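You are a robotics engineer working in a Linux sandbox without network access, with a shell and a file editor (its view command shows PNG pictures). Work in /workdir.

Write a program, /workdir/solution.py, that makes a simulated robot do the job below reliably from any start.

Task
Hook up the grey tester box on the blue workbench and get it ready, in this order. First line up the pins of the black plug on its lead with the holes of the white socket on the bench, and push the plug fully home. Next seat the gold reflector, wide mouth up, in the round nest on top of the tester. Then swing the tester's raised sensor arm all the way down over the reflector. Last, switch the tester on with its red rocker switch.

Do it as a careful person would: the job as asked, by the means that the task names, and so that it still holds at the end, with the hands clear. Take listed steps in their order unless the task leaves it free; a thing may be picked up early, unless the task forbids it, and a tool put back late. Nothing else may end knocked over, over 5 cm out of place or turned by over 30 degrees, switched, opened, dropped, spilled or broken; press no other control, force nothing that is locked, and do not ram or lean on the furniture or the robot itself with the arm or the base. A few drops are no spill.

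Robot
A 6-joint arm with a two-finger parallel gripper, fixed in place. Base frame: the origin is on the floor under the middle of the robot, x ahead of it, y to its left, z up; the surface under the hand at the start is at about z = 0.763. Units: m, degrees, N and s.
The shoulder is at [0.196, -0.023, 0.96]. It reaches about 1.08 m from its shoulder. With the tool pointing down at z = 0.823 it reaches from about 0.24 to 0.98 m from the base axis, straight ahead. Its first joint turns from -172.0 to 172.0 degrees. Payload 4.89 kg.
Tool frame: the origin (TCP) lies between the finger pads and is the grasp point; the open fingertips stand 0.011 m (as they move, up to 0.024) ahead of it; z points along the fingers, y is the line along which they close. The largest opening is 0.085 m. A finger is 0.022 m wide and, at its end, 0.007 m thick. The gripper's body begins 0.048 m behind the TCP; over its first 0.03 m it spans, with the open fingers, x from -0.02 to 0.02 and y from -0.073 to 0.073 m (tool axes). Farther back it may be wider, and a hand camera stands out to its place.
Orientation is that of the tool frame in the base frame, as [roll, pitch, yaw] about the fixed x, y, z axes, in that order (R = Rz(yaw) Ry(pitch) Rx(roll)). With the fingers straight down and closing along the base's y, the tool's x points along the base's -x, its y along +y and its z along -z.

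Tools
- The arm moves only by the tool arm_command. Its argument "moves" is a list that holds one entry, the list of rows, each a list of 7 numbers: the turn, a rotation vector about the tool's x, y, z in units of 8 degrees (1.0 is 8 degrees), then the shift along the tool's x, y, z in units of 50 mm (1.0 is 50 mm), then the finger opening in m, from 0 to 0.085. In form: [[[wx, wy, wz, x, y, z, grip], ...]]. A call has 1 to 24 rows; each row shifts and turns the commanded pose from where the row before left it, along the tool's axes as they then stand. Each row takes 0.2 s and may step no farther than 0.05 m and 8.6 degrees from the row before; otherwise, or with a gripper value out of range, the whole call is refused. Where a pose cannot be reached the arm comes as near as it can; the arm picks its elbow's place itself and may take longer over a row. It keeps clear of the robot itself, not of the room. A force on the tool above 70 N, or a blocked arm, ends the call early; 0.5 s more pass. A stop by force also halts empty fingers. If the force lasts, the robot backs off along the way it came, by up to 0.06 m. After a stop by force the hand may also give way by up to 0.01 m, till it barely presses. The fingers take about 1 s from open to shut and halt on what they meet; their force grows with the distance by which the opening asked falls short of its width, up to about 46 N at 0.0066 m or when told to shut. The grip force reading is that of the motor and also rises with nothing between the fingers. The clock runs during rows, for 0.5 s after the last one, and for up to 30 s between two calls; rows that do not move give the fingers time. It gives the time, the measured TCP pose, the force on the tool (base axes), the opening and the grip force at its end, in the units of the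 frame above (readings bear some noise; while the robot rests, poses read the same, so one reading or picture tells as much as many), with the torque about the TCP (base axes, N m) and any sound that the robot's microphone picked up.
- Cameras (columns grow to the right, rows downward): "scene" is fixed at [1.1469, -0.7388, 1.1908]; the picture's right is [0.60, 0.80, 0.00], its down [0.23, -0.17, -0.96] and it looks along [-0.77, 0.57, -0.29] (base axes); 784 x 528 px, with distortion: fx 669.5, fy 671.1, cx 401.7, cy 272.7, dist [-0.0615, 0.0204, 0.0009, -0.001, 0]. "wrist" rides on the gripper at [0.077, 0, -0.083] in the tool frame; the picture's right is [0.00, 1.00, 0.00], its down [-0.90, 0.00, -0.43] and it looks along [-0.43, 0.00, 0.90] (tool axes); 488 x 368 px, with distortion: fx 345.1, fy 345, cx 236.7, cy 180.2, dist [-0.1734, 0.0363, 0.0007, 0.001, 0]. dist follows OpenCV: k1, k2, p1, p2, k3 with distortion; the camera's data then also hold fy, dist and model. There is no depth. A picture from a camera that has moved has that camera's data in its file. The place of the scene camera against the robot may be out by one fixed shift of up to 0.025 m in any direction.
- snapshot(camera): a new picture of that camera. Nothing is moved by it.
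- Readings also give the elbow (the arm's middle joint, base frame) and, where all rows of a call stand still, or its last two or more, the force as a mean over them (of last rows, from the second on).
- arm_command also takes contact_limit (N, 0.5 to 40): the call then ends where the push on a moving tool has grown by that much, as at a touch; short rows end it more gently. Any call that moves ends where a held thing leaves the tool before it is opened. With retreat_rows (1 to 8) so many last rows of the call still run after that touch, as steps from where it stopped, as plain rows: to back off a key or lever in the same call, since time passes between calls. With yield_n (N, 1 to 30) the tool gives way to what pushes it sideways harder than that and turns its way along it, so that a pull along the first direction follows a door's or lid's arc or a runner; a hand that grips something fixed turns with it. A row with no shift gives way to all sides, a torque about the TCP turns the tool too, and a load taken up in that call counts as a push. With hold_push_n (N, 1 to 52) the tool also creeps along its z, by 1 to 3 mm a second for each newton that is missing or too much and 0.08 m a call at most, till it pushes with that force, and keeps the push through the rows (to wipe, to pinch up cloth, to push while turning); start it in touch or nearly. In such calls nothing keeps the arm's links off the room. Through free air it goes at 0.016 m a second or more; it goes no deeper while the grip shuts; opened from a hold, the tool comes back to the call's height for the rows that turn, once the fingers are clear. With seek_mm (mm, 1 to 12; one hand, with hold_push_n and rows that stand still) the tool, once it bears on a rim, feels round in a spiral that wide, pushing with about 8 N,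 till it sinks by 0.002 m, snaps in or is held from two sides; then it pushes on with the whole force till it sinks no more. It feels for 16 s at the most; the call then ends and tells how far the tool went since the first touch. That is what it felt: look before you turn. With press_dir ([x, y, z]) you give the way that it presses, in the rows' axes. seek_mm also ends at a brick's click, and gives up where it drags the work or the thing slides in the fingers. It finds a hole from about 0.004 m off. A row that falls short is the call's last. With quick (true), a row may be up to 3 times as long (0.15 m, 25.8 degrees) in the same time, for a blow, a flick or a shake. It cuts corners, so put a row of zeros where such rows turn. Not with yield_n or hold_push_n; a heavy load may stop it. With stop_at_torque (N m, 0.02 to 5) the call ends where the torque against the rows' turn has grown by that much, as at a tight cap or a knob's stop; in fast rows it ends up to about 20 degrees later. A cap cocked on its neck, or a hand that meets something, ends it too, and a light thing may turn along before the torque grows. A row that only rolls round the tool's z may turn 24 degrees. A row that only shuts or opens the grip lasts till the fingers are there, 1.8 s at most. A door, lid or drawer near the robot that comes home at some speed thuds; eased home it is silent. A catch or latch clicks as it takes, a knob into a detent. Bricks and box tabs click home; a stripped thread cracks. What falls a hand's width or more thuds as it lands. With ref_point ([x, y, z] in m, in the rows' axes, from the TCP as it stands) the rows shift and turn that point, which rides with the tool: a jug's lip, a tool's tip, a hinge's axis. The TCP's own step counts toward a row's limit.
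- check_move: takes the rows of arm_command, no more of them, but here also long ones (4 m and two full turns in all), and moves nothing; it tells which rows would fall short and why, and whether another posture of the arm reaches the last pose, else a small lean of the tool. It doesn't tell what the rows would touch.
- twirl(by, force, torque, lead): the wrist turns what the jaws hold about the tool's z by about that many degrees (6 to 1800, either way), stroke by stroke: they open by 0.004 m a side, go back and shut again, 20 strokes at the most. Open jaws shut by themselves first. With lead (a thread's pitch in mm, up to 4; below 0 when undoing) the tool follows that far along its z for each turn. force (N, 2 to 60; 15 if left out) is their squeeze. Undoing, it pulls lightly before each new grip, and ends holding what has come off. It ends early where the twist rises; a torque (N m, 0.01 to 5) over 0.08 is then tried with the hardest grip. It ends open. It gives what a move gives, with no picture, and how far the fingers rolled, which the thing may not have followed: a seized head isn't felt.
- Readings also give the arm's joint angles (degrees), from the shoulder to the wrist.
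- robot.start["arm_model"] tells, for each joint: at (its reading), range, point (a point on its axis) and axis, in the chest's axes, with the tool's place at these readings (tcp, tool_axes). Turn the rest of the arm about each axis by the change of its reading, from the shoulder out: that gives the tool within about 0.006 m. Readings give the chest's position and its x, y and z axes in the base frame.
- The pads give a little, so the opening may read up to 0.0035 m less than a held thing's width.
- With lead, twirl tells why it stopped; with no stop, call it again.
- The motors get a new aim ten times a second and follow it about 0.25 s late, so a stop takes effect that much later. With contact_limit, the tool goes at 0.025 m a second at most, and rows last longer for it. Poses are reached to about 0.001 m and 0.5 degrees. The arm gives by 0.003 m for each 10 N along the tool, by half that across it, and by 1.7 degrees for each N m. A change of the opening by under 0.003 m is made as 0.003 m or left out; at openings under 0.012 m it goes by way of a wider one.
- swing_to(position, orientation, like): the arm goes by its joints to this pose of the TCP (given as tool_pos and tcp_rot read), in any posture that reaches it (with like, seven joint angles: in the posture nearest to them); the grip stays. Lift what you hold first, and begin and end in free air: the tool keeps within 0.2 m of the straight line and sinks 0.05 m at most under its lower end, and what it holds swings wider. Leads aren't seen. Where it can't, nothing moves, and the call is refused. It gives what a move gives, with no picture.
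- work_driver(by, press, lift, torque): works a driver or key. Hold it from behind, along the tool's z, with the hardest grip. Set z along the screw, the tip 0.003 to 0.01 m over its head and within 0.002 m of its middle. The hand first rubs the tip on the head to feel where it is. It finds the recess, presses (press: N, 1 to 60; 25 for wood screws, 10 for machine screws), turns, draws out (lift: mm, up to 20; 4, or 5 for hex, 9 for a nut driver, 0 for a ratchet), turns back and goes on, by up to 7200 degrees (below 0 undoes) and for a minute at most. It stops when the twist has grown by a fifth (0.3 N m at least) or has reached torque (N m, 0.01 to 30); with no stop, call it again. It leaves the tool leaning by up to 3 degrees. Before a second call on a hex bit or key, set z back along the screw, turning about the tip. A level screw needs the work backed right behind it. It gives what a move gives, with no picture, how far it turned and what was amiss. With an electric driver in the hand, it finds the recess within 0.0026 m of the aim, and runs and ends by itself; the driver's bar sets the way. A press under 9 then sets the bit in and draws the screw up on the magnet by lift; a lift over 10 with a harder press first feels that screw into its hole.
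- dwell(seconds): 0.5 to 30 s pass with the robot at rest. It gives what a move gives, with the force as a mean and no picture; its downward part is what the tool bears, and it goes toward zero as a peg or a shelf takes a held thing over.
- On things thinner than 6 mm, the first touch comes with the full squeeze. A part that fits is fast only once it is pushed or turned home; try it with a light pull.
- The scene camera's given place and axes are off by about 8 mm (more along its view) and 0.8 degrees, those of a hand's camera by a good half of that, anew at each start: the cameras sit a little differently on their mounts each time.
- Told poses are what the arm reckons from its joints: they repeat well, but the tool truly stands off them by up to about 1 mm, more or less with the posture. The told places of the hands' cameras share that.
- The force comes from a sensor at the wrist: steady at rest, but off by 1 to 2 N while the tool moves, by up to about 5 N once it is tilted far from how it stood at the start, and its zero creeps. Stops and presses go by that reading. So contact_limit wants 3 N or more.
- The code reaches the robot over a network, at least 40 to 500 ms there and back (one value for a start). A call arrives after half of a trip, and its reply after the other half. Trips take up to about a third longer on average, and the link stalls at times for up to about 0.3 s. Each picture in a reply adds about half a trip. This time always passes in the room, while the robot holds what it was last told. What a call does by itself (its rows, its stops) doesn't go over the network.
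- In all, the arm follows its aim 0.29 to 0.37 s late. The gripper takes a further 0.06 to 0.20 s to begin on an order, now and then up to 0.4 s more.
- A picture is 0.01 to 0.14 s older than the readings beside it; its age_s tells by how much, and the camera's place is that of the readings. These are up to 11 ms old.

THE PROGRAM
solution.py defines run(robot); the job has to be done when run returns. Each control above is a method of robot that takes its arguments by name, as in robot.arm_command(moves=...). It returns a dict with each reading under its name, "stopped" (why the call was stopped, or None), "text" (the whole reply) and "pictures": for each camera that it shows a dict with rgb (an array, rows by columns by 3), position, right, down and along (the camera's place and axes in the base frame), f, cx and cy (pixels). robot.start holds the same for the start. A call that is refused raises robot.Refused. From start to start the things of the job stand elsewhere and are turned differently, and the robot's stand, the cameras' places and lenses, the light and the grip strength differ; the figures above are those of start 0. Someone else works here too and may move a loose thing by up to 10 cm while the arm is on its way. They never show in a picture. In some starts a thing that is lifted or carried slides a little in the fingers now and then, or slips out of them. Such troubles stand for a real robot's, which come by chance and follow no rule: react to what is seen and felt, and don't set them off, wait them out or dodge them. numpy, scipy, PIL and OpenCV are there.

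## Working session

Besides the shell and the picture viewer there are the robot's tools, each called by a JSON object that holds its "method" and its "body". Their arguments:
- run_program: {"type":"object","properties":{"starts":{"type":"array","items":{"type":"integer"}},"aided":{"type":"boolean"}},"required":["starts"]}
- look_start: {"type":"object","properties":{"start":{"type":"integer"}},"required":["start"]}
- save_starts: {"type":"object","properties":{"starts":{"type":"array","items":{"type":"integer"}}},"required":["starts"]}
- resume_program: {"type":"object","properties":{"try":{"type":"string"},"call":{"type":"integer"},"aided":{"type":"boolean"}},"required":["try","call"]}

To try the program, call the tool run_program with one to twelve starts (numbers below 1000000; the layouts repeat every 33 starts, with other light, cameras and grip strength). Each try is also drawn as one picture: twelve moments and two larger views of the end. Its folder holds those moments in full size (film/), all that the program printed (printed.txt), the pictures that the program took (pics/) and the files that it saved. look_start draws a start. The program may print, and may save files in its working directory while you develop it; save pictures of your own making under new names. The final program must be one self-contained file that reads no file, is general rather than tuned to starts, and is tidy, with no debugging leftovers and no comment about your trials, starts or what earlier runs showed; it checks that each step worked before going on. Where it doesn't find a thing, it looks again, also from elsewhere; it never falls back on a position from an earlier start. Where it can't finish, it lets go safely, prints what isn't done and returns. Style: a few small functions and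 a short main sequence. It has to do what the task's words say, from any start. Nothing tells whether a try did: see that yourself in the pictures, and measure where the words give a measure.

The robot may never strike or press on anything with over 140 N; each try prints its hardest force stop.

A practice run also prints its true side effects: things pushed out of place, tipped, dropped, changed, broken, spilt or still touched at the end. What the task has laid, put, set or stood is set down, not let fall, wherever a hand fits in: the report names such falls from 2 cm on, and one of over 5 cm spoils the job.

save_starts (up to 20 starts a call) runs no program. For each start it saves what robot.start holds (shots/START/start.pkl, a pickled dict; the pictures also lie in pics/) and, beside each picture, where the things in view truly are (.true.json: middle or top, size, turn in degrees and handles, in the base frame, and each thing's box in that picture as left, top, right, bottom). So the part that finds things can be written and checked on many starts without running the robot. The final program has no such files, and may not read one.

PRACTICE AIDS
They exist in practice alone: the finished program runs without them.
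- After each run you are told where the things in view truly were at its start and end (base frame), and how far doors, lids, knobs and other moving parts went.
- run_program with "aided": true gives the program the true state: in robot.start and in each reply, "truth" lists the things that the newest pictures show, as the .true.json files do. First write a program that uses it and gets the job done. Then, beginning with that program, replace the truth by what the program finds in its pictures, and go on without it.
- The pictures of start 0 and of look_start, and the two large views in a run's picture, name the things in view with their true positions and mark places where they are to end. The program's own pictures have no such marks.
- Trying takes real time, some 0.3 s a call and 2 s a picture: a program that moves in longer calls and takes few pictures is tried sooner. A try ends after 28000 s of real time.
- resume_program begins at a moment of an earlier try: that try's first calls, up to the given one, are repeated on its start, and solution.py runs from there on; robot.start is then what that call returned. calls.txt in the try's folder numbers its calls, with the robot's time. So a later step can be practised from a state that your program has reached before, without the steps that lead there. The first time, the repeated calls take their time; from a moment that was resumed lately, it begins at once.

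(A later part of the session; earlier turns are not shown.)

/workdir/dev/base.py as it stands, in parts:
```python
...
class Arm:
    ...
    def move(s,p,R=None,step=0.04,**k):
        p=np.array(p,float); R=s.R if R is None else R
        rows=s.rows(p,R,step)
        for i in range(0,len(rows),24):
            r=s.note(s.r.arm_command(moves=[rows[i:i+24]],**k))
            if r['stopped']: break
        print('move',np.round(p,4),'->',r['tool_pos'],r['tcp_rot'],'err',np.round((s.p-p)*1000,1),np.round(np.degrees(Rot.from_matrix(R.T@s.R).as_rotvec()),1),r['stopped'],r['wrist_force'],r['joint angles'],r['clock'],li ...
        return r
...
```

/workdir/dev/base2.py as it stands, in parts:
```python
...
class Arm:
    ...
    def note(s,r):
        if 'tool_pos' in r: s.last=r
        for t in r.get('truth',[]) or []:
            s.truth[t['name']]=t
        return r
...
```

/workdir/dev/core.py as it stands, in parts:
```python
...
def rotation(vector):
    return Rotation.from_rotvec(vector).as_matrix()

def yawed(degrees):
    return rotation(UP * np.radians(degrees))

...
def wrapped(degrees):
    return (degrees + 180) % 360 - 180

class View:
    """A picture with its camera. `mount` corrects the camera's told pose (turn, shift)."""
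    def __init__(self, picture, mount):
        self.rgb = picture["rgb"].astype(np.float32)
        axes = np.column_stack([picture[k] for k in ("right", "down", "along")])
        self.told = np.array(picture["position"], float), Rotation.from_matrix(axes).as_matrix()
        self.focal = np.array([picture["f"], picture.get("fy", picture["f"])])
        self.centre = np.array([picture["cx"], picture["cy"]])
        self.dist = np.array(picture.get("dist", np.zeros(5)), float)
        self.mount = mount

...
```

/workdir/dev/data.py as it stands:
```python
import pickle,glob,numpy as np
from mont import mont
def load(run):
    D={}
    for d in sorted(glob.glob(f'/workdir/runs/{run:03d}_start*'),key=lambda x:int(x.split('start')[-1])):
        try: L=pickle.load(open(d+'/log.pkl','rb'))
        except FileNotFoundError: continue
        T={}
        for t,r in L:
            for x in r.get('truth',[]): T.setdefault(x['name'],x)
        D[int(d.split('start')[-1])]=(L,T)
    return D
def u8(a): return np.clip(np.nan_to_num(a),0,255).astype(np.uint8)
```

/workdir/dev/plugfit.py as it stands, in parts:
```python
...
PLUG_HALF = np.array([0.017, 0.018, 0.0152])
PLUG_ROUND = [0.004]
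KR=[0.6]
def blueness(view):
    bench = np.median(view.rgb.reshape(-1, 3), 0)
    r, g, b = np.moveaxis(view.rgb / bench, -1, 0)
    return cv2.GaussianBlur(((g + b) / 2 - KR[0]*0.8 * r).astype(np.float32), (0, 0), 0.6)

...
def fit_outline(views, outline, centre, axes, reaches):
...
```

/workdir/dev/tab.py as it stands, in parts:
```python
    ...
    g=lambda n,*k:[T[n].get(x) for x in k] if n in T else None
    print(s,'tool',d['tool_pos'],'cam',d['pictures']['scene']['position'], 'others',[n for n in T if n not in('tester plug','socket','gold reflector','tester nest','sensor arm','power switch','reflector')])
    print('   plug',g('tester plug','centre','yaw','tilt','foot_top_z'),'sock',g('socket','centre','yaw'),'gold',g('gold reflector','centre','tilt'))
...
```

View /workdir/dev/m0.png

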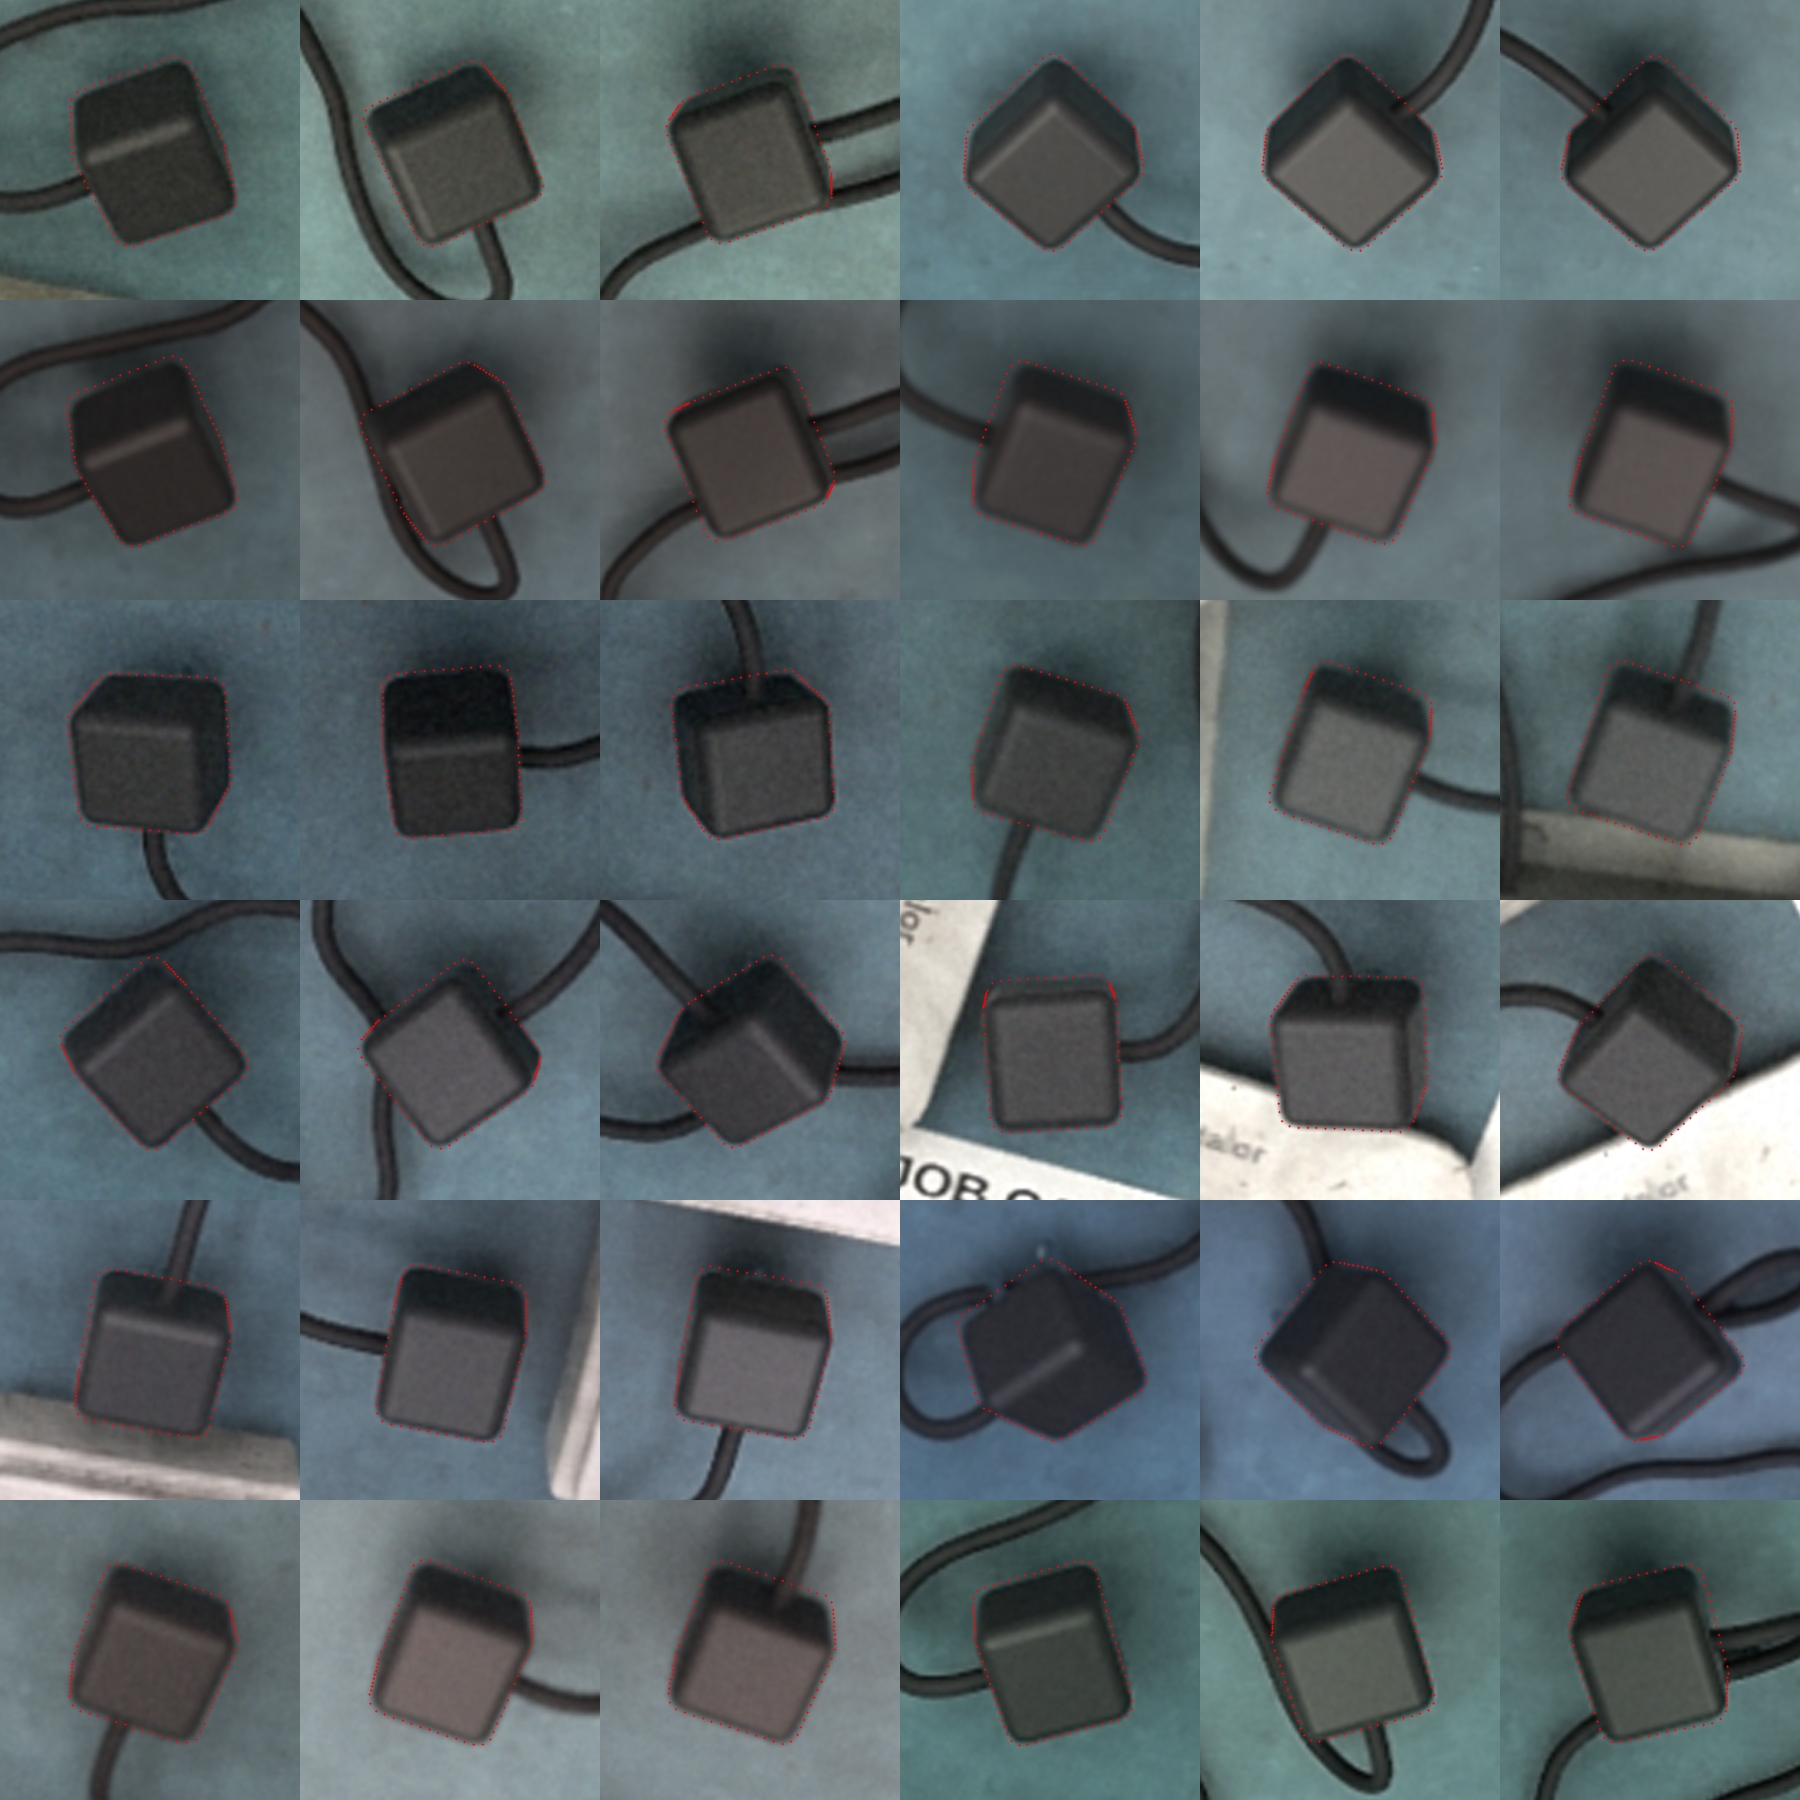

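```bash
cd /workdir/dev; cat > t3.py <<'E'
from plugfit import *; from data import *
from scipy.optimize import minimize
np.set_printoptions(precision=1,suppress=True,linewidth=200)
D=load(6); M=pickle.load(open('mounts.pkl','rb'))
for kr in (0.0,0.3,0.6):
  KR[0]=kr; PLUG_HALF[:]=[0.017,0.018,0.015]; PLUG_ROUND[0]=0.0055
  S=[]
  for s,(L,T) in D.items():
    V=[View(r['pictures']['wrist'],M[s]) for t,r in L[9:12]]
    for v in V: v.edge=blueness(v)
    t=T['tester plug']; c0=np.array(t['centre'])+UP*0.009
    c,A,q=max((fit_outline(V,plug_outline,c0,yawed(t['yaw'])@rotation([r,0,0]),(6,5,4,3,3,2,2,2)) for r in (-0.5,-.2,0.2,0.5)),key=lambda x:x[2])
    S.append((s,V,c,A,t))
  def f(x):
    PLUG_HALF[:]=x[:3]/1000; PLUG_ROUND[0]=x[3]/1000
    return -np.mean([fit_outline(V,plug_outline,c,A,(3,2,2,2))[2] for s,V,c,A,t in S])
  x0=np.array([17,18,15,5.]); r=minimize(f,x0,method='Nelder-Mead',options=dict(initial_simplex=np.vstack([x0,x0-np.eye(4)*0.7]),xatol=0.05,fatol=0.002)); print(kr,r.x.round(2).tolist(),r.fun); f(r.x)
  for s,V,c,A,t in S:
    c,A,q=fit_outline(V,plug_outline,c,A,(3,3,2,2,2,2)); e=Rotation.from_matrix(A).as_euler('xyz',degrees=True)
    if kr>0: print(s,'score %.2f'%q,'dc',(c-A[:,2]*0.0093-t['centre'])*1000,'roll,pitch',e[:2],'dyaw %.1f'%wrapped(e[2]-t['yaw']),'tilt %.1f'%np.degrees(np.arccos(A[2,2])),t['tilt'])
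E
python3 t3.py
```

```text
0.0 [16.77, 17.74, 15.11, 5.06] -0.8082283271512049
0.3 [16.78, 17.74, 15.04, 5.05] -0.802757076412418
0 score 0.81 dc [-0.9 -0.1 -1. ] roll,pitch [12.8  0.6] dyaw 0.1 tilt 12.8 13
1 score 0.90 dc [-0.4  1.1  0.4] roll,pitch [-1.6  0.3] dyaw 0.1 tilt 1.6 2
2 score 0.74 dc [-0.  -0.1  0.5] roll,pitch [13.8 -0.6] dyaw 0.0 tilt 13.8 14
3 score 0.83 dc [-0.6 -0.  -0.1] roll,pitch [-0.4  0.3] dyaw 0.8 tilt 0.5 0
4 score 0.87 dc [ 0.8  0.3 -1.4] roll,pitch [-19.   -2.4] dyaw -0.5 tilt 19.2 19
6 score 0.84 dc [0.1 0.2 1. ] roll,pitch [3.7 1.1] dyaw 0.8 tilt 3.8 4
7 score 0.79 dc [-0.2 -0.7  1.3] roll,pitch [16.8  0.3] dyaw 0.7 tilt 16.8 16
8 score 0.71 dc [ 0.2 -0.6  1.6] roll,pitch [12.6  0.5] dyaw -1.1 tilt 12.6 13
9 score 0.81 dc [ 1.1 -0.3  2.3] roll,pitch [ 0.9 -0.9] dyaw 0.4 tilt 1.3 1
10 score 0.76 dc [-0.8  0.3  0.9] roll,pitch [32.5 -6.5] dyaw 0.3 tilt 33.0 33
14 score 0.86 dc [0.  0.2 0.5] roll,pitch [0.  0.5] dyaw 0.2 tilt 0.5 0
18 score 0.71 dc [-0.1 -0.3  1.2] roll,pitch [3.4 0.3] dyaw -0.4 tilt 3.4 3
0.6 [16.76, 17.77, 15.06, 5.04] -0.773848605261059
0 score 0.78 dc [-0.9 -0.1 -0.9] roll,pitch [12.9  0.5] dyaw 0.0 tilt 12.9 13
1 score 0.88 dc [-0.4  1.1  0.4] roll,pitch [-1.6  0.3] dyaw 0.1 tilt 1.6 2
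2 score 0.70 dc [ 0.  -0.2  0.5] roll,pitch [14.1 -0.5] dyaw 0.2 tilt 14.1 14
3 score 0.78 dc [-0.5  0.  -0.2] roll,pitch [-0.8  0.2] dyaw 1.0 tilt 0.8 0
4 score 0.86 dc [ 0.8  0.3 -1.4] roll,pitch [-18.9  -2.3] dyaw -0.5 tilt 19.1 19
6 score 0.78 dc [0.1 0.2 1. ] roll,pitch [3.8 1.1] dyaw 0.9 tilt 3.9 4
7 score 0.74 dc [-0.3 -0.8  1.2] roll,pitch [16.6  0.3] dyaw 0.6 tilt 16.6 16
8 score 0.70 dc [ 0.1 -0.6  1.6] roll,pitch [12.6  0.6] dyaw -1.0 tilt 12.7 13
9 score 0.77 dc [ 1.1 -0.3  2.2] roll,pitch [ 0.8 -0.7] dyaw 0.4 tilt 1.1 1
10 score 0.72 dc [-0.8  0.3  0.8] roll,pitch [32.1 -6.5] dyaw 0.4 tilt 32.7 33
14 score 0.83 dc [0.1 0.2 0.4] roll,pitch [0.1 0.5] dyaw 0.3 tilt 0.5 0
18 score 0.70 dc [-0.1 -0.4  1.2] roll,pitch [3.4 0.4] dyaw -0.4 tilt 3.5 3
```

```bash
cd /workdir; cat > dev/main.py <<'E'
"""Get the beam tester ready: plug it in, seat the gold reflector, swing the sensor arm, switch on.

Lengths are metres and angles degrees. A pose is (place, axes) in the base frame.
The wrist camera's mount is calibrated on the tester's marks and the socket's holes; the plug,
the reflector and the sensor head are found by fitting their outlines to the pictures.
"""
import itertools

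import cv2
import numpy as np
from scipy import ndimage
from scipy.optimize import least_squares
from scipy.spatial.transform import Rotation

UP = np.array([0.0, 0.0, 1.0])
BENCH_ABOUT = 0.763
OPEN = 0.085
TRIES = 5

# The tester, in its own axes: origin in the middle of the nest, x from the switch to the button.
TESTER_MARKS = np.array([[0.075, -0.0594, 0.0057], [0.117, -0.060, 0.0041], [0.0, 0.0, 0.0]])
TESTER_HEIGHT = 0.045
TESTER_BOX = (-0.048, -0.090, -TESTER_HEIGHT), (0.140, 0.070, 0.0)
NEST_BOX = (-0.032, -0.032, 0.0), (0.032, 0.032, 0.013)
LEAD_OUTLET = np.array([0.140, 0.045, -0.025])
ROCKER_ON_END = np.array([0.075, -0.071, 0.0115])
POST = np.array([0.075, 0.0518, 0.0])
HEAD_TOP, KNOB_TOP = 0.112, 0.134

# The socket: origin between the holes, x through them.
SOCKET_HOLES = np.array([[0.0095, 0.0, 0.0], [-0.0095, 0.0, 0.0]])
SOCKET_BOX = (-0.048, -0.048, -0.042), (0.048, 0.048, 0.0)

# The plug: origin in the middle of its body, pins along -z, lead along -x.
PLUG_HALF = np.array([0.0168, 0.0178, 0.015])
PIN_LENGTH = 0.019
PIN_TIPS = np.array([0.0, 0.0, -PLUG_HALF[2] - PIN_LENGTH])

# The reflector: origin in the middle of its mouth, z out of the mouth.
REFLECTOR_FOOT = np.array([0.0, 0.0, -0.047])


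class Unfinished(Exception):
    """A step of the job cannot be done."""


# ---------------------------------------------------------------- geometry

def unit(v):
    return v / np.linalg.norm(v, axis=-1, keepdims=True)


def rotation(vector):
    return Rotation.from_rotvec(vector).as_matrix()


def turn_of(axes):
    return Rotation.from_matrix(axes).as_rotvec()


def yawed(angle):
    return rotation(UP * np.radians(angle))


def heading(v):
    return np.degrees(np.arctan2(v[1], v[0]))


def wrapped(angle):
    return (angle + 180) % 360 - 180


def tilt(axes):
    return np.degrees(np.arccos(np.clip(axes[2, 2], -1, 1)))


def righted(axes, share=1.0):
    """These axes, turned by that share of the shortest way that makes their z upright."""
    return rotation(unit(np.cross(axes[:, 2], UP) + 1e-12) * np.radians(tilt(axes)) * share) @ axes


def facing(angle):
    """The tool's axes with the fingers straight down and the camera's side at this heading."""
    return yawed(angle) @ np.diag([1.0, -1.0, -1.0])


def placed(pose, points):
    return pose[0] + np.asarray(points) @ pose[1].T


def local(pose, points):
    return (points - pose[0]) @ pose[1]


def shifted(pose, shift):
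    return pose[0] + shift, pose[1]


def circle(radius, z=0.0, count=36):
    t = np.linspace(0, 2 * np.pi, count, endpoint=False)
    return np.column_stack([radius * np.cos(t), radius * np.sin(t), np.full(count, z)])


def box_points(box, step=1.0):
    spans = [np.linspace(a, b, 2 + int(abs(b - a) / step)) for a, b in zip(*box)]
    return np.array(list(itertools.product(*spans)))


def box_distance(box, points):
    beyond = np.maximum(np.array(box[0]) - points, points - np.array(box[1]))
    return np.linalg.norm(np.maximum(beyond, 0), axis=-1) + np.minimum(beyond.max(-1), 0)


def level_grid(middle, half, step):
    span = np.arange(-round(half / step), round(half / step) + 1) * step
    return middle + np.stack(np.meshgrid(span, span, [0.0], indexing="ij"), -1)[:, :, 0]


# A shape is the hull of equal balls: (their centres, their radius).
PLUG = box_points((0.005 - PLUG_HALF, PLUG_HALF - 0.005)), 0.005
REFLECTOR = np.vstack([circle(0.035, -0.001), circle(0.0275, -0.024), circle(0.016, -0.046)]), 0.001
HEAD = np.vstack([circle(0.017, 0.084), circle(0.017, HEAD_TOP - 0.002)]), 0.002


# ---------------------------------------------------------------- the arm

def bearing(place):
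    """The angle of the arm's first joint when the tool is at this place."""
    out = place[:2] - [0.06, 0.0]
    return heading(out) - np.degrees(np.arcsin(0.127 / max(np.linalg.norm(out), 0.2)))


def wrist_angle(pose):
    return wrapped(heading(pose[1][:, 0]) - bearing(pose[0]) - 180)


def spin_between(start, goal):
    """The turn about the vertical from start to goal that stays in the wrist's range."""
    return wrist_angle(goal) - wrist_angle(start) + wrapped(bearing(goal[0]) - bearing(start[0]))


def path(stops, step):
    """Poses along straight legs through the stops, at most `step` and 8 degrees apart."""
    poses = []
    for start, goal in zip(stops, stops[1:]):
        shift, spin = goal[0] - start[0], spin_between(start, goal)
        lean = turn_of((yawed(spin) @ start[1]).T @ goal[1])
        turn = abs(spin) + np.degrees(np.linalg.norm(lean))
        count = int(np.ceil(max(np.linalg.norm(shift) / step, turn / 8, 1)))
        for t in np.arange(1, count + 1) / count:
            poses.append((start[0] + shift * t, yawed(spin * t) @ start[1] @ rotation(lean * t)))
    return poses


def tip_reach(opening):
    """How far the fingertips stand ahead of the grasp point."""
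    return 0.011 + 0.013 * (1 - (opening / OPEN) ** 2.5)


def finger_boxes(opening):
    y, z = opening / 2, tip_reach(opening)
    one = [((-0.011, y, z - 0.04), (0.011, y + 0.008, z)),
           ((-0.011, y, z - 0.04), (0.011, y + 0.018, z - 0.012)),
           ((-0.02, y, -0.05), (0.02, y + 0.032, z - 0.036))]
    return [np.array(box) * [1, side, 1] for box in one for side in (1, -1)]


def hand_points(opening):
    """Points all over the fingers, the gripper's body and the camera, in the tool's axes."""
    body = [((-0.02, -0.073, -0.08), (0.02, 0.073, -0.048)),
            ((-0.06, -0.04, -0.16), (0.04, 0.04, -0.07)),
            ((0.04, -0.02, -0.115), (0.105, 0.02, -0.062))]
    return np.vstack([box_points(box, 0.015) for box in finger_boxes(opening) + body])


class Hand:
    """The robot, moved by poses. `mount` is the calibration of its wrist camera."""

    def __init__(self, robot):
        self.robot, self.reading, self.opening = robot, robot.start, OPEN
        self.mount = np.zeros(6)
        eye = View(robot.start["pictures"]["wrist"], self.mount).pose
        self.eye, self.sight = local(self.pose, eye[0]), eye[1][:, 2] @ self.pose[1]

    @property
    def pose(self):
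        axes = Rotation.from_euler("xyz", self.reading["tcp_rot"], degrees=True).as_matrix()
        return np.array(self.reading["tool_pos"]), axes

    @property
    def width(self):
        return self.reading["grip_width"]

    @property
    def clicked(self):
        heard = str(self.reading.get("heard", ""))
        return "snap" in heard or "click" in heard

    def rows(self, poses):
        return [[*np.degrees(turn_of(a[1].T @ b[1])) / 8, *local(a, b[0]) / 0.05]
                for a, b in zip([self.pose] + poses, poses)]

    def send(self, rows, **options):
        """Run the rows; tell whether they ran to their end."""
        rows = [[float(x) for x in row] + [self.opening] for row in rows]
        for first in range(0, len(rows), 24):
            self.reading = self.robot.arm_command(moves=[rows[first:first + 24]], **options)
            if self.reading["stopped"]:
                return False
        return True

    def move(self, *stops, step=0.035, **options):
        return self.send(self.rows(path([self.pose, *stops], step)) + [[0] * 6], **options)

    def rise(self, height):
        return self.move(shifted(self.pose, UP * height), step=0.02)

    def feel(self, shift, force):
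        """Shift slowly; tell whether something stopped the tool with that force."""
        return not self.move(shifted(self.pose, shift), step=0.004, contact_limit=force)

    def push(self, force, **options):
        self.send([[0] * 6] * 10, hold_push_n=force, **options)

    def grip(self, opening):
        self.opening = opening
        self.send([[0] * 6])

    def can_reach(self, *stops):
        rows = [[float(x) for x in row] + [self.opening] for row in self.rows(list(stops))]
        reply = self.robot.check_move(moves=[rows])
        print("CHECK", reply)
        return True

    def viewpoint(self, target, distance, side, lean=0.0):
        """The pose from which the camera, at heading `side`, looks at the target."""
        axes = facing(side) @ rotation([0, np.radians(lean), 0])
        return target - axes @ (self.eye + self.sight * distance), axes

    def view(self):
        view = View(self.robot.snapshot(camera="wrist")["pictures"]["wrist"], self.mount)
        view.hide([placed(self.pose, box_points(box)) for box in finger_boxes(self.width)])
        return view


# ---------------------------------------------------------------- pictures

class View:
    """A picture and its camera. Colours are relative to the bench's; hidden pixels are NaN."""

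    def __init__(self, picture, mount):
        rgb = picture["rgb"].astype(np.float32) + 8
        self.rgb = rgb / self.bench_colour(rgb)
        axes = np.column_stack([picture[k] for k in ("right", "down", "along")])
        self.told = np.array(picture["position"]), Rotation.from_matrix(axes).as_matrix()
        self.focal = np.array([picture["f"], picture.get("fy", picture["f"])])
        self.centre = np.array([picture["cx"], picture["cy"]])
        self.dist = np.array(picture.get("dist", np.zeros(5)), float)
        self.mount = mount

    @staticmethod
    def bench_colour(rgb):
        pixels = rgb[::4, ::4].reshape(-1, 3)
        pixels = pixels[pixels[:, 1] > 0.6 * np.percentile(pixels[:, 1], 60)]
        blue = pixels[:, 1:].sum(1) / pixels[:, 0]
        return np.median(pixels[blue > 0.94 * np.percentile(blue, 80)], 0)

    @property
    def pose(self):
        return placed(self.told, self.mount[3:]), self.told[1] @ rotation(self.mount[:3])

    def project(self, points):
        q = local(self.pose, points)
        x, y = np.moveaxis(np.clip(q[..., :2] / np.maximum(q[..., 2:], 1e-3), -1.5, 1.5), -1, 0)
        k1, k2, p1, p2, k3 = self.dist
        r2 = x * x + y * y
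        radial = 1 + r2 * (k1 + r2 * (k2 + r2 * k3))
        u = x * radial + 2 * p1 * x * y + p2 * (r2 + 2 * x * x)
        v = y * radial + 2 * p2 * x * y + p1 * (r2 + 2 * y * y)
        return np.stack([u, v], -1) * self.focal + self.centre

    def at(self, points):
        """The colours shown at a table of points."""
        pixels = self.project(points).astype(np.float32)
        return cv2.remap(self.rgb, pixels, None, cv2.INTER_LINEAR, borderValue=(np.nan,) * 3)

    def cover(self, solids):
        """The pixels that these convex solids cover."""
        mask = np.zeros(self.rgb.shape[:2], np.uint8)
        for corners in solids:
            cv2.fillConvexPoly(mask, cv2.convexHull(np.int32(np.round(self.project(corners)))), 1)
        return cv2.dilate(mask, np.ones((3, 3))) > 0

    def hide(self, solids):
        self.rgb[self.cover(solids)] = np.nan


def blurred(image, sigma):
    seen = np.isfinite(image).astype(np.float32)
    total = cv2.GaussianBlur(np.nan_to_num(image), (0, 0), sigma)
    return np.where(seen > 0, total / (cv2.GaussianBlur(seen, (0, 0), sigma) + 1e-6), np.nan)


def disc(radius):
    return cv2.getStructuringElement(cv2.MORPH_ELLIPSE, (2 * int(radius) + 1,) * 2)


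def peaks(score, spacing, least):
    """Cells where the score peaks, the highest first."""
    score = np.nan_to_num(score)
    tops = np.argwhere((score == ndimage.maximum_filter(score, int(spacing))) & (score > least))
    return sorted(map(tuple, tops), key=lambda cell: -score[cell])[:30]


def spots(score, grid, radius, least, within=True):
    """Middles of the spots of about this radius that stand out in a score over a level grid."""
    size = radius / (grid[1, 0, 0] - grid[0, 0, 0])
    contrast = (blurred(score, size / 2) - blurred(score, size * 2)) * within
    found, reach = [], round(2 * size)
    for i, j in peaks(contrast, 3 * size, least):
        window = np.s_[max(i - reach, 0):i + reach + 1, max(j - reach, 0):j + reach + 1]
        patch = cv2.GaussianBlur(score[window], (0, 0), size / 6)
        if np.isfinite(patch).all():
            patch -= np.median(np.r_[patch[0], patch[-1], patch[:, 0], patch[:, -1]])
            weight = np.clip(patch / max(np.percentile(patch, 95), 1e-6) - 0.3, 1e-9, 0.3)
            found.append(np.tensordot(weight, grid[window], 2) / weight.sum())
    return found


def blobs(mask, grid, radius):
    """Middles of the free-standing blobs of about this radius in a mask over a level grid."""
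    size = radius / (grid[1, 0, 0] - grid[0, 0, 0])
    solid = cv2.morphologyEx(np.float32(mask), cv2.MORPH_CLOSE, disc(0.15 * size))
    solid = cv2.morphologyEx(solid, cv2.MORPH_OPEN, disc(0.4 * size))
    score = cv2.GaussianBlur(solid, (0, 0), 0.6 * size) - cv2.GaussianBlur(solid, (0, 0), 1.5 * size)
    return [grid[cell] for cell in peaks(score, 3 * size, 0.3)]


def tester_marks(view, grid):
    """The red, the green and the yellow spots in view."""
    r, g, b = np.moveaxis(np.log(view.at(grid)), -1, 0)
    return (spots(r - g, grid, 0.010, 0.15), spots(2 * g - r - b, grid, 0.008, 0.2),
            spots(r - b, grid, 0.006, 0.1))


def tester_in(view, grid):
    """The tester's pose, if its switch, button and lamp show in their pattern."""
    for found in itertools.product(*tester_marks(view, grid)):
        found = np.array(found)
        axes = yawed(heading(found[1] - found[2]) - heading(TESTER_MARKS[1]))
        pose = np.mean(found - TESTER_MARKS @ axes.T, 0), axes
        if np.abs(local(pose, found) - TESTER_MARKS)[:, :2].max() < 0.007:
            return pose
    return None


def holes_in(view, grid):
    """Two dark holes at the pins' distance in the middle of a plain white plate, if in view."""
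    red = view.at(grid)[..., 0]
    step = grid[1, 0, 0] - grid[0, 0, 0]
    white = cv2.morphologyEx(np.uint8(red > 1.2), cv2.MORPH_CLOSE, disc(0.006 / step))
    dark = spots(-np.log(red), grid, 0.003, 0.06, cv2.erode(white, disc(0.018 / step)))
    for pair in map(np.array, itertools.combinations(dark, 2)):
        plate = view.at(pair.mean(0) + np.array([circle(r) for r in (0.019, 0.032)]))[..., 0]
        spaced = abs(np.linalg.norm(pair[0] - pair[1]) - 0.019) < 0.0025
        if spaced and np.mean(plate > max(1.15, 0.7 * np.median(plate))) > 0.97:
            return pair
    return None


# ---------------------------------------------------------------- outlines

def not_plug(rgb):
    """Low on black and dark grey things, high on the bench and on light ones."""
    return (rgb[..., 1] + rgb[..., 2]) / 2 - 0.24 * rgb[..., 0]


def not_gold(rgb):
    return np.clip(np.log(rgb[..., 2] / rgb[..., 0]), -0.9, 0) / 2


def outline(view, shape, pose, count=72):
    """Points along the shape's outline as the camera sees it, and their outward normals."""
    balls, radius = placed(pose, shape[0]) - pose[0], shape[1]
    eye = view.pose[0] - pose[0]
    sight = unit(eye)
    across = unit(np.cross(sight, view.pose[1][:, 0]))
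    sides = circle(1.0, count=240) @ np.array([across, np.cross(sight, across), sight])
    spread = (sides @ balls.T + radius) / ((eye - balls) @ sight)
    normals = unit(sides + spread.max(1)[:, None] * sight)
    rim = np.hstack([balls[spread.argmax(1)] + normals * radius, normals])
    rim = np.vstack([rim, rim[:1]])
    along = np.r_[0, np.cumsum(np.linalg.norm(np.diff(rim[:, :3], axis=0), axis=1))]
    even = np.linspace(0, along[-1], count, endpoint=False)
    rim = np.column_stack([np.interp(even, along, column) for column in rim.T])
    return pose[0] + rim[:, :3], unit(rim[:, 3:])


def edge_gaps(view, shade, points, normals, reach):
    """Per point: pixels to the edge along its normal, the edge's weight (NaN if hidden), pixel size."""
    pixel = np.linalg.norm(points.mean(0) - view.pose[0]) / view.focal[0]
    steps = np.arange(-2 * reach - 2, 2 * reach + 3) / 2
    profile = shade(view.at(points[:, None] + normals[:, None] * steps[:, None] * pixel))
    profile = (profile[:, :-2] + profile[:, 1:-1] + profile[:, 2:]) / 3
    slope, steps = np.nan_to_num(profile[:, 2:] - profile[:, :-2]), steps[2:-2]
    best = np.clip((slope * np.exp(-0.5 * (steps / reach) ** 2)).argmax(1), 1, len(steps) - 2)
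    before, top, after = (slope[np.arange(len(best)), best + k] for k in (-1, 0, 1))
    fine = np.clip(0.5 * (after - before) / np.maximum(2 * top - before - after, 1e-6), -1, 1)
    weight = np.where(np.isnan(profile).any(1), np.nan, np.clip(top / 0.05, 0, 1))
    return steps[best] + fine / 2, weight, pixel


def fit(views, shape, shade, guess, slack=(0.02,) * 3 + (60,) * 3, reaches=(6, 5, 4, 3, 3, 2, 2)):
    """The pose near `guess` whose outline lies on the pictures' edges, and the share that does.

    `slack` is how far it may shift along and turn about the guess's axes.
    """
    prior = np.kron(np.eye(2), guess[1].T) / np.r_[slack[:3], np.radians(slack[3:])][:, None]
    pose = guess
    for reach in reaches:
        rows, gaps, weights = [], [], []
        for view in views:
            points, normals = outline(view, shape, pose)
            gap, weight, pixel = edge_gaps(view, shade, points, normals, reach)
            rows.append(np.hstack([normals, np.cross(points - pose[0], normals)]) / pixel)
            gaps.append(gap)
            weights.append(weight)
        rows, gaps, weights = np.vstack(rows), np.concatenate(gaps), np.concatenate(weights)
        strayed = np.r_[pose[0] - guess[0], turn_of(pose[1] @ guess[1].T)]
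        step = np.zeros(6)
        for _ in range(4):
            w = np.nan_to_num(weights) / (1 + ((gaps - rows @ step) / (0.25 * reach)) ** 2)
            step = np.linalg.solve(rows.T @ (rows * w[:, None]) + prior.T @ prior,
                                   rows.T @ (w * gaps) - prior.T @ prior @ strayed)
        pose = pose[0] + step[:3], rotation(step[3:]) @ pose[1]
    hits = weights * np.exp(-0.5 * ((gaps - rows @ step) / (0.25 * reach)) ** 2)
    return pose, np.nansum(hits) / max(np.isfinite(hits).sum(), len(hits) / 3)


def best_fit(views, shape, shade, guesses, **options):
    return max((fit(views, shape, shade, guess, **options) for guess in guesses), key=lambda f: f[1])


def crossing(views, points):
    """The point nearest to the lines of sight, one from each view through its point."""
    across = [np.eye(3) - np.outer(d, d) for d in (unit(p - v.pose[0]) for v, p in zip(views, points))]
    return np.linalg.solve(sum(across), sum(a @ p for a, p in zip(across, points)))


# ---------------------------------------------------------------- the bench

class Bench:
    """The fixed things, as far as they are found, and the hand's ways among them."""

    def __init__(self, hand):
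        self.hand = hand
        self.tester = self.socket = None
        self.arm_angle = None
        self.sightings = []

    @property
    def top(self):
        return BENCH_ABOUT if self.tester is None else self.tester[0][2] - TESTER_HEIGHT

    @property
    def safe_height(self):
        return self.top + TESTER_HEIGHT + KNOB_TOP + 0.045

    def head(self, angle):
        """The pose under the sensor head, x away from the post; at angle 0 it is over the nest."""
        out = yawed(-angle) @ -POST
        return placed(self.tester, POST + out), self.tester[1] @ yawed(heading(out))

    def solids(self):
        """The fixed things as (pose, box) pairs."""
        found = [] if self.socket is None else [(self.socket, SOCKET_BOX)]
        if self.tester is not None:
            post = POST + [-0.011, -0.011, 0.0], POST + [0.011, 0.011, HEAD_TOP]
            found += [(self.tester, box) for box in (TESTER_BOX, NEST_BOX, post)]
        if self.arm_angle is not None:
            found += [(self.head(self.arm_angle), box) for box in (
                ((-0.09, -0.008, 0.095), (0.0, 0.008, HEAD_TOP)),
                ((-0.019, -0.019, 0.08), (0.019, 0.019, HEAD_TOP)),
                ((-0.008, -0.008, HEAD_TOP), (0.008, 0.008, KNOB_TOP)))]
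        return found

    def room(self, poses, opening):
        """The least distance of the hand, in any of these poses, from the fixed things."""
        points = hand_points(opening)
        points = np.vstack([placed(pose, points) for pose in poses])
        return min([points[:, 2].min() - self.top]
                   + [box_distance(box, local(pose, points)).min() for pose, box in self.solids()])

    def go(self, goal):
        """Take the empty hand to the goal, over the top of things unless the straight way is free."""
        hand, stops = self.hand, [goal]
        far = np.linalg.norm((goal[0] - hand.pose[0])[:2]) > 0.15
        if far or self.room(path([hand.pose, goal], 0.02), hand.width) < 0.025:
            stops = [shifted(pose, UP * max(self.safe_height - pose[0][2], 0))
                     for pose in (hand.pose, goal)] + [goal]
        if not hand.move(*stops):
            hand.rise(0.03)

    def look(self, target, distance, turn=0.0, lean=0.0):
        """A view of the target, with the wrist turned by `turn` from its middle."""
        self.go(self.hand.viewpoint(target, distance, bearing(target) + 180 + turn, lean))
        return self.hand.view()

    def sweep(self, near, height):
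        """Views with a level grid under each: of the place `near`, then ever farther from it."""
        stations = [yawed(angle) @ [radius, 0.0, 0.0] + [0.06, 0.0, 0.0]
                    for radius in (0.45, 0.72) for angle in range(-90, 46, 27)]
        stations.sort(key=lambda s: np.linalg.norm((s - near)[:2]))
        for target, turn in [(near, 0)] + [(s, 0) for s in stations] + [(near, 90), (near, -90)]:
            target = np.r_[target[:2], self.top + height]
            yield self.look(target, 0.42, turn), level_grid(target, 0.33, 0.0015)

    def calibrate(self):
        """Adjust the camera's mount, the tester and the socket to all sightings of their marks."""
        things = [name for name in ("tester", "socket") if getattr(self, name) is not None]

        def misses(x):
            self.hand.mount[:] = x[:6]
            for name, (*place, yaw) in zip(things, x[6:].reshape(-1, 4)):
                setattr(self, name, (np.array(place), yawed(yaw)))
            seen = [view.project(placed(getattr(self, name), mark)) - pixel
                    for view, name, mark, pixel in self.sightings]
            return np.r_[np.ravel(seen) / 0.3, x[:3] / 0.01, x[3:6] / 0.008]

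        start = [np.r_[place, heading(axes[:, 0])] for place, axes in (getattr(self, n) for n in things)]
        x = least_squares(misses, np.concatenate([self.hand.mount, *start]), x_scale="jac").x
        x = least_squares(misses, x, x_scale="jac", loss="cauchy", f_scale=1.5).x
        return 0.3 * np.median(np.abs(misses(x)[:-6]))


def find_tester(bench):
    """Find the tester and measure it from three sides."""
    scene = View(bench.hand.robot.start["pictures"]["scene"], np.zeros(6)).pose
    sight = scene[1] @ [0.0, 0.25, 1.0]
    watched = scene[0] + sight * (BENCH_ABOUT - scene[0][2]) / min(sight[2], -0.2)
    watched[:2] *= np.clip(np.linalg.norm(watched[:2]), 0.5, 0.75) / np.linalg.norm(watched[:2])
    for view, grid in bench.sweep(watched, TESTER_HEIGHT):
        bench.tester = tester_in(view, grid)
        if bench.tester is None:
            continue
        middle = placed(bench.tester, [0.06, -0.01, 0.0])
        views = [bench.look(middle, 0.33, turn) for turn in (80, -10, -100)]
        bench.sightings = []
        for view in views:
            for mark, found in zip(TESTER_MARKS, tester_marks(view, level_grid(middle, 0.12, 0.001))):
                near = [p for p in found if np.linalg.norm(local(bench.tester, p) - mark) < 0.028]
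                bench.sightings += [(view, "tester", mark, view.project(p)) for p in near[:1]]
        if len(bench.sightings) >= 7 and bench.calibrate() < 0.5:
            bench.arm_angle = sensor_arm_angle(bench, views)
            return
        bench.tester = None
    raise Unfinished("the tester was not found")


def sensor_arm_angle(bench, views):
    """The angle at which the sensor head's outline matches the pictures best."""
    def contrast(angle):
        total = 0.0
        for view in views:
            points, normals = outline(view, HEAD, bench.head(angle), 36)
            inner, outer = not_plug(view.at(np.array([points - normals * 0.0015, points + normals * 0.0015])))
            total += np.nansum(np.clip(np.log(outer / inner), -0.3, 0.3))
        return total
    angles = np.arange(-6, 140, 0.5)
    return angles[ndimage.gaussian_filter1d([contrast(a) for a in angles], 1.5).argmax()]


def find_socket(bench):
    """Find the socket and measure its holes from close by; its x points away from the tester."""
    known = list(bench.sightings)
    for view, grid in bench.sweep(placed(bench.tester, LEAD_OUTLET + [0.2, 0, 0]), -SOCKET_BOX[0][2]):
        holes = holes_in(view, grid)
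        if holes is None:
            continue
        middle, along = holes.mean(0), holes[0] - holes[1]
        along *= np.sign(along @ (middle - bench.tester[0]))
        bench.socket, bench.sightings = (middle, yawed(heading(along))), list(known)
        for turn, lean in ((-110, 0), (-25, -20), (65, 0)):
            view = bench.look(middle, 0.18, turn, lean)
            holes = holes_in(view, level_grid(middle, 0.05, 0.0004))
            if holes is not None:
                for mark, hole in zip(SOCKET_HOLES, sorted(holes, key=lambda p: -p @ along)):
                    bench.sightings.append((view, "socket", mark, view.project(hole)))
        if len(bench.sightings) >= len(known) + 4 and bench.calibrate() < 0.5:
            return
        bench.socket = None
    raise Unfinished("the socket was not found")


def find_loose(bench, near, height, blobs_in, pose_in):
    """Sweep for a loose thing and measure it from three sides: its pose and those views."""
    rejected = []
    for view, grid in bench.sweep(near, height):
        for hint in blobs_in(bench, view, grid)[:3]:
            if np.linalg.norm(hint[:2]) > 1.05 or sum(np.linalg.norm(hint - r) < 0.03 for r in rejected) > 1:
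                continue
            views = [bench.look(hint, 0.31, turn) for turn in (80, 0, -80)]
            seen = [blobs_in(bench, v, level_grid(hint, 0.08, 0.001)) for v in views]
            middles = [min(s, key=lambda p: np.linalg.norm(p - hint)) for s in seen if s]
            if len(middles) > 1:
                pose = pose_in(views, crossing([v for v, s in zip(views, seen) if s], middles))
                if pose is not None:
                    return pose, views
            rejected.append(hint)
    return None, None


def pose_in_hand(hand, shape, shade, expected):
    """Where the held thing is: it can only have slid along the pads or turned between them."""
    guesses = [shifted(expected, hand.pose[1] @ [x, 0.0, z]) for x in (0, -0.005, 0.005) for z in (0, 0.006)]
    return best_fit([hand.view()], shape, shade, guesses, slack=(0.01, 0.001, 0.01, 0.5, 8, 1),
                    reaches=(10, 8, 6, 4, 3, 3, 3))


def carried(held, start, goal):
    """The pose that `held` has after riding along from `start` to `goal`."""
    return placed(goal, local(start, held[0])), goal[1] @ start[1].T @ held[1]


# ---------------------------------------------------------------- the plug

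def plug_blobs(bench, view, grid):
    r, g, b = np.moveaxis(view.at(grid), -1, 0)
    fixed = view.cover([placed(pose, box_points(box)) for pose, box in bench.solids()])
    fixed = cv2.remap(np.uint8(fixed), np.float32(view.project(grid)), None, cv2.INTER_NEAREST)
    dark = (g < 0.45) | ((g < 0.95) & (blurred(r / (g + b), 1.0) > 0.565))
    return blobs(dark & (r < 0.8 * (g + b)) & (fixed == 0), grid, 0.021)


def lead_seen(views, pose):
    """How plainly a dark lead leaves the plug along its -x."""
    stub = placed(pose, [[(-x, y, 0.0) for x in np.arange(0.02, 0.034, 0.002)] for y in (-0.007, 0, 0.007)])
    lines = [not_plug(view.at(stub)) for view in views]
    return np.nansum([np.clip(np.log(np.minimum(s[0], s[2]) / s[1]), -0.1, 0.3) for s in lines])


def plug_pose(views, middle):
    leans = [np.zeros(3), *circle(0.45, count=4)]
    guesses = [(middle, yawed(yaw) @ rotation(lean)) for yaw in range(0, 90, 18) for lean in leans]
    (place, axes), _ = best_fit(views, PLUG, not_plug, guesses)
    turned = [(place, axes @ turn) for turn in Rotation.create_group("O").as_matrix()]
    fits = [fit(views, PLUG, not_plug, pose, reaches=(3, 2, 2)) for pose in turned if tilt(pose[1]) < 60]
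    pose, score = max(fits, key=lambda f: f[1] + 0.05 * lead_seen(views, f[0]))
    print("plug", np.round(pose[0], 4), round(heading(pose[1][:, 0]), 1), round(tilt(pose[1]), 1), round(score, 2), round(lead_seen(views, pose), 2))
    return pose if score > 0.5 else None


def lead_winding(bench, plug, views):
    """How far the lead turns left on its way from the tester to the plug, found by following it."""
    outlet = placed(bench.tester, LEAD_OUTLET)
    point, back = placed(plug, [-PLUG_HALF[0], 0, 0]), heading(-plug[1][:, 0])
    start = back
    for _ in range(18):
        point[2] = max(point[2] - 0.002, bench.top + 0.006)
        bends = np.arange(-28, 29, 4)
        ahead = np.array([point + np.outer([0.006, 0.010, 0.014], yawed(back + b)[:, 0]) for b in bends])
        shades = np.nan_to_num([not_plug(view.at(ahead)) for view in views], nan=0.7)
        back += bends[(shades.mean((0, 2)) + 0.0005 * np.abs(bends)).argmin()]
        point = point + 0.008 * yawed(back)[:, 0]
    back += wrapped(heading(outlet - point) - back)
    back += wrapped(heading(-bench.tester[1][:, 0]) - back)
    return start - back


def plug_grip(bench, plug, winding, opening):
    """A grip across the plug's sides that has room and lets the wrist unwind the lead."""
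    unwind = wrapped(heading(bench.socket[1][:, 0]) - heading(plug[1][:, 0]) + winding) - winding
    options = []
    for side, depth, share in itertools.product((0, 180), (0.011, 0.017), (0.0, 0.2, 0.4)):
        grip = placed(plug, [0, 0, depth]), righted(plug[1], share) @ facing(side)
        goal = placed(bench.socket, [0, 0, 0.065]), bench.socket[1] @ facing(side)
        lifted = np.r_[grip[0][:2], goal[0][2]], grip[1]
        way = path([shifted(grip, -0.05 * grip[1][:, 2]), grip, lifted, goal], 0.01)
        cost = (4000 * max(0.005 - bench.room(way, opening), 0)
                + 20 * (abs(spin_between(grip, goal) - unwind) > 180)
                + 3 * max(abs(wrist_angle(grip)) - 155, 0) + 3 * max(abs(wrist_angle(goal)) - 155, 0)
                + 0.5 * share * tilt(plug[1]) + 100 * depth + side / 360)
        options.append((cost, grip, goal))
    print("grip", round(winding), round(unwind), [round(o[0], 1) for o in options])
    return min(options, key=lambda option: option[0])[1:]


def pick(bench, shape, shade, pose, grip, opening, squeeze):
    """Take hold of the thing if it is still there; tell whether the fingers have shut on it."""
    hand = bench.hand
    hand.grip(opening)
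    bench.go(shifted(grip, -0.055 * grip[1][:, 2]))
    seen, score = fit([hand.view()], shape, shade, pose, slack=(0.002,) * 3 + (2,) * 3, reaches=(6, 4, 3, 3))
    print("recheck", np.round((seen[0] - pose[0]) * 1000, 1), round(score, 2))
    if score < 0.35 or np.linalg.norm(seen[0] - pose[0]) > 0.004:
        return False
    if not hand.move(grip, step=0.005, contact_limit=6):
        hand.move(shifted(hand.pose, -0.05 * grip[1][:, 2]))
        return False
    hand.grip(squeeze)
    return True


def let_go(hand, opening):
    hand.grip(opening)
    hand.move(shifted(hand.pose, -0.06 * hand.pose[1][:, 2]), step=0.015)


def holds_plug(hand):
    return 0.031 < hand.width < 0.039


def insert_plug(bench, plug):
    """Line the held plug's pins up with the holes and push; tell whether they went in."""
    hand, socket = bench.hand, bench.socket
    for _ in range(3):
        plug, score = pose_in_hand(hand, PLUG, not_plug, plug)
        print("in hand", np.round(local(hand.pose, plug[0]) * 1000, 1), np.round(np.degrees(turn_of(socket[1].T @ plug[1])), 1), round(score, 2))
        lined_up = shifted(socket, UP * 0.006 - PIN_TIPS)
        held, start = plug, hand.pose
        hand.move(carried(hand.pose, plug, lined_up), step=0.006)
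        hand.feel(-UP * 0.014, 5)
        if not holds_plug(hand):
            return False
        print("touch", np.round(local(socket, placed(carried(held, start, hand.pose), PIN_TIPS)) * 1000, 1))
        hand.push(48, seek_mm=5)
        plug = carried(held, start, hand.pose)
        print("pushed", np.round(local(socket, placed(plug, PIN_TIPS)) * 1000, 1), hand.reading.get("heard"), hand.reading["stopped"])
        if local(socket, placed(plug, PIN_TIPS))[2] < -0.008 or not holds_plug(hand):
            return True
        hand.rise(0.02)
        plug = carried(held, start, hand.pose)
    return False


def plug_gap(bench):
    """The gap between the socket and a plug that is seen standing in it, else None."""
    home = shifted(bench.socket, UP * PLUG_HALF[2])
    bench.hand.grip(OPEN)
    views = [bench.look(home[0], 0.2, turn, -15) for turn in (-60, 30)]
    guesses = [shifted(home, UP * z) for z in np.arange(0, 0.016, 0.004)]
    pose, score = best_fit(views, PLUG, not_plug, guesses, slack=(0.002, 0.002, 0.01, 3, 3, 3))
    off = local(bench.socket, pose[0])
    print("gap", np.round(off * 1000 - [0, 0, 15], 1), round(score, 2), round(tilt(pose[1]), 1))
    standing = score > 0.5 and np.linalg.norm(off[:2]) < 0.003 and tilt(pose[1]) < 6
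    return off[2] - PLUG_HALF[2] if standing and off[2] - PLUG_HALF[2] < PIN_LENGTH - 0.003 else None


def press_plug_home(bench):
    """Press on the plug's back until no gap is seen; tell whether it is home."""
    hand = bench.hand
    for _ in range(3):
        gap = plug_gap(bench)
        if gap is None or gap < 0.001:
            return gap is not None
        hand.grip(0.0)
        over = gap + 2 * PLUG_HALF[2] + tip_reach(0.0) + 0.01
        bench.go((bench.socket[0] + UP * over, facing(bearing(bench.socket[0]) + 180)))
        hand.feel(-UP * 0.02, 5)
        hand.push(52)
        hand.rise(0.08)
    return False


def plug_in(bench):
    hand = bench.hand
    near = (placed(bench.tester, LEAD_OUTLET) + bench.socket[0]) / 2
    for _ in range(TRIES):
        hand.grip(OPEN)
        plug, views = find_loose(bench, near, 0.033, plug_blobs, plug_pose)
        if plug is None:
            raise Unfinished("the plug was not found")
        near = plug[0]
        grip, over_socket = plug_grip(bench, plug, lead_winding(bench, plug, views), 0.05)
        if not pick(bench, PLUG, not_plug, plug, grip, 0.05, 0.0):
            continue
        print("width", hand.width)
        plug = carried((plug[0], righted(plug[1], 0)), grip, hand.pose)
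        start = hand.pose
        lifted = np.r_[grip[0][:2], over_socket[0][2]], grip[1]
        if holds_plug(hand) and hand.move(lifted, over_socket, step=0.02) and holds_plug(hand):
            insert_plug(bench, carried(plug, start, hand.pose))
        near = hand.pose[0]
        let_go(hand, 0.055)
        if press_plug_home(bench):
            return
    raise Unfinished("the plug did not go home")


# ---------------------------------------------------------------- the reflector

def gold_blobs(bench, view, grid):
    r, _, b = np.moveaxis(view.at(grid), -1, 0)
    return blobs(r > 2.2 * b, grid, 0.036)


def reflector_pose(views, middle):
    leans = [np.zeros(3), *circle(1.15, count=12)]
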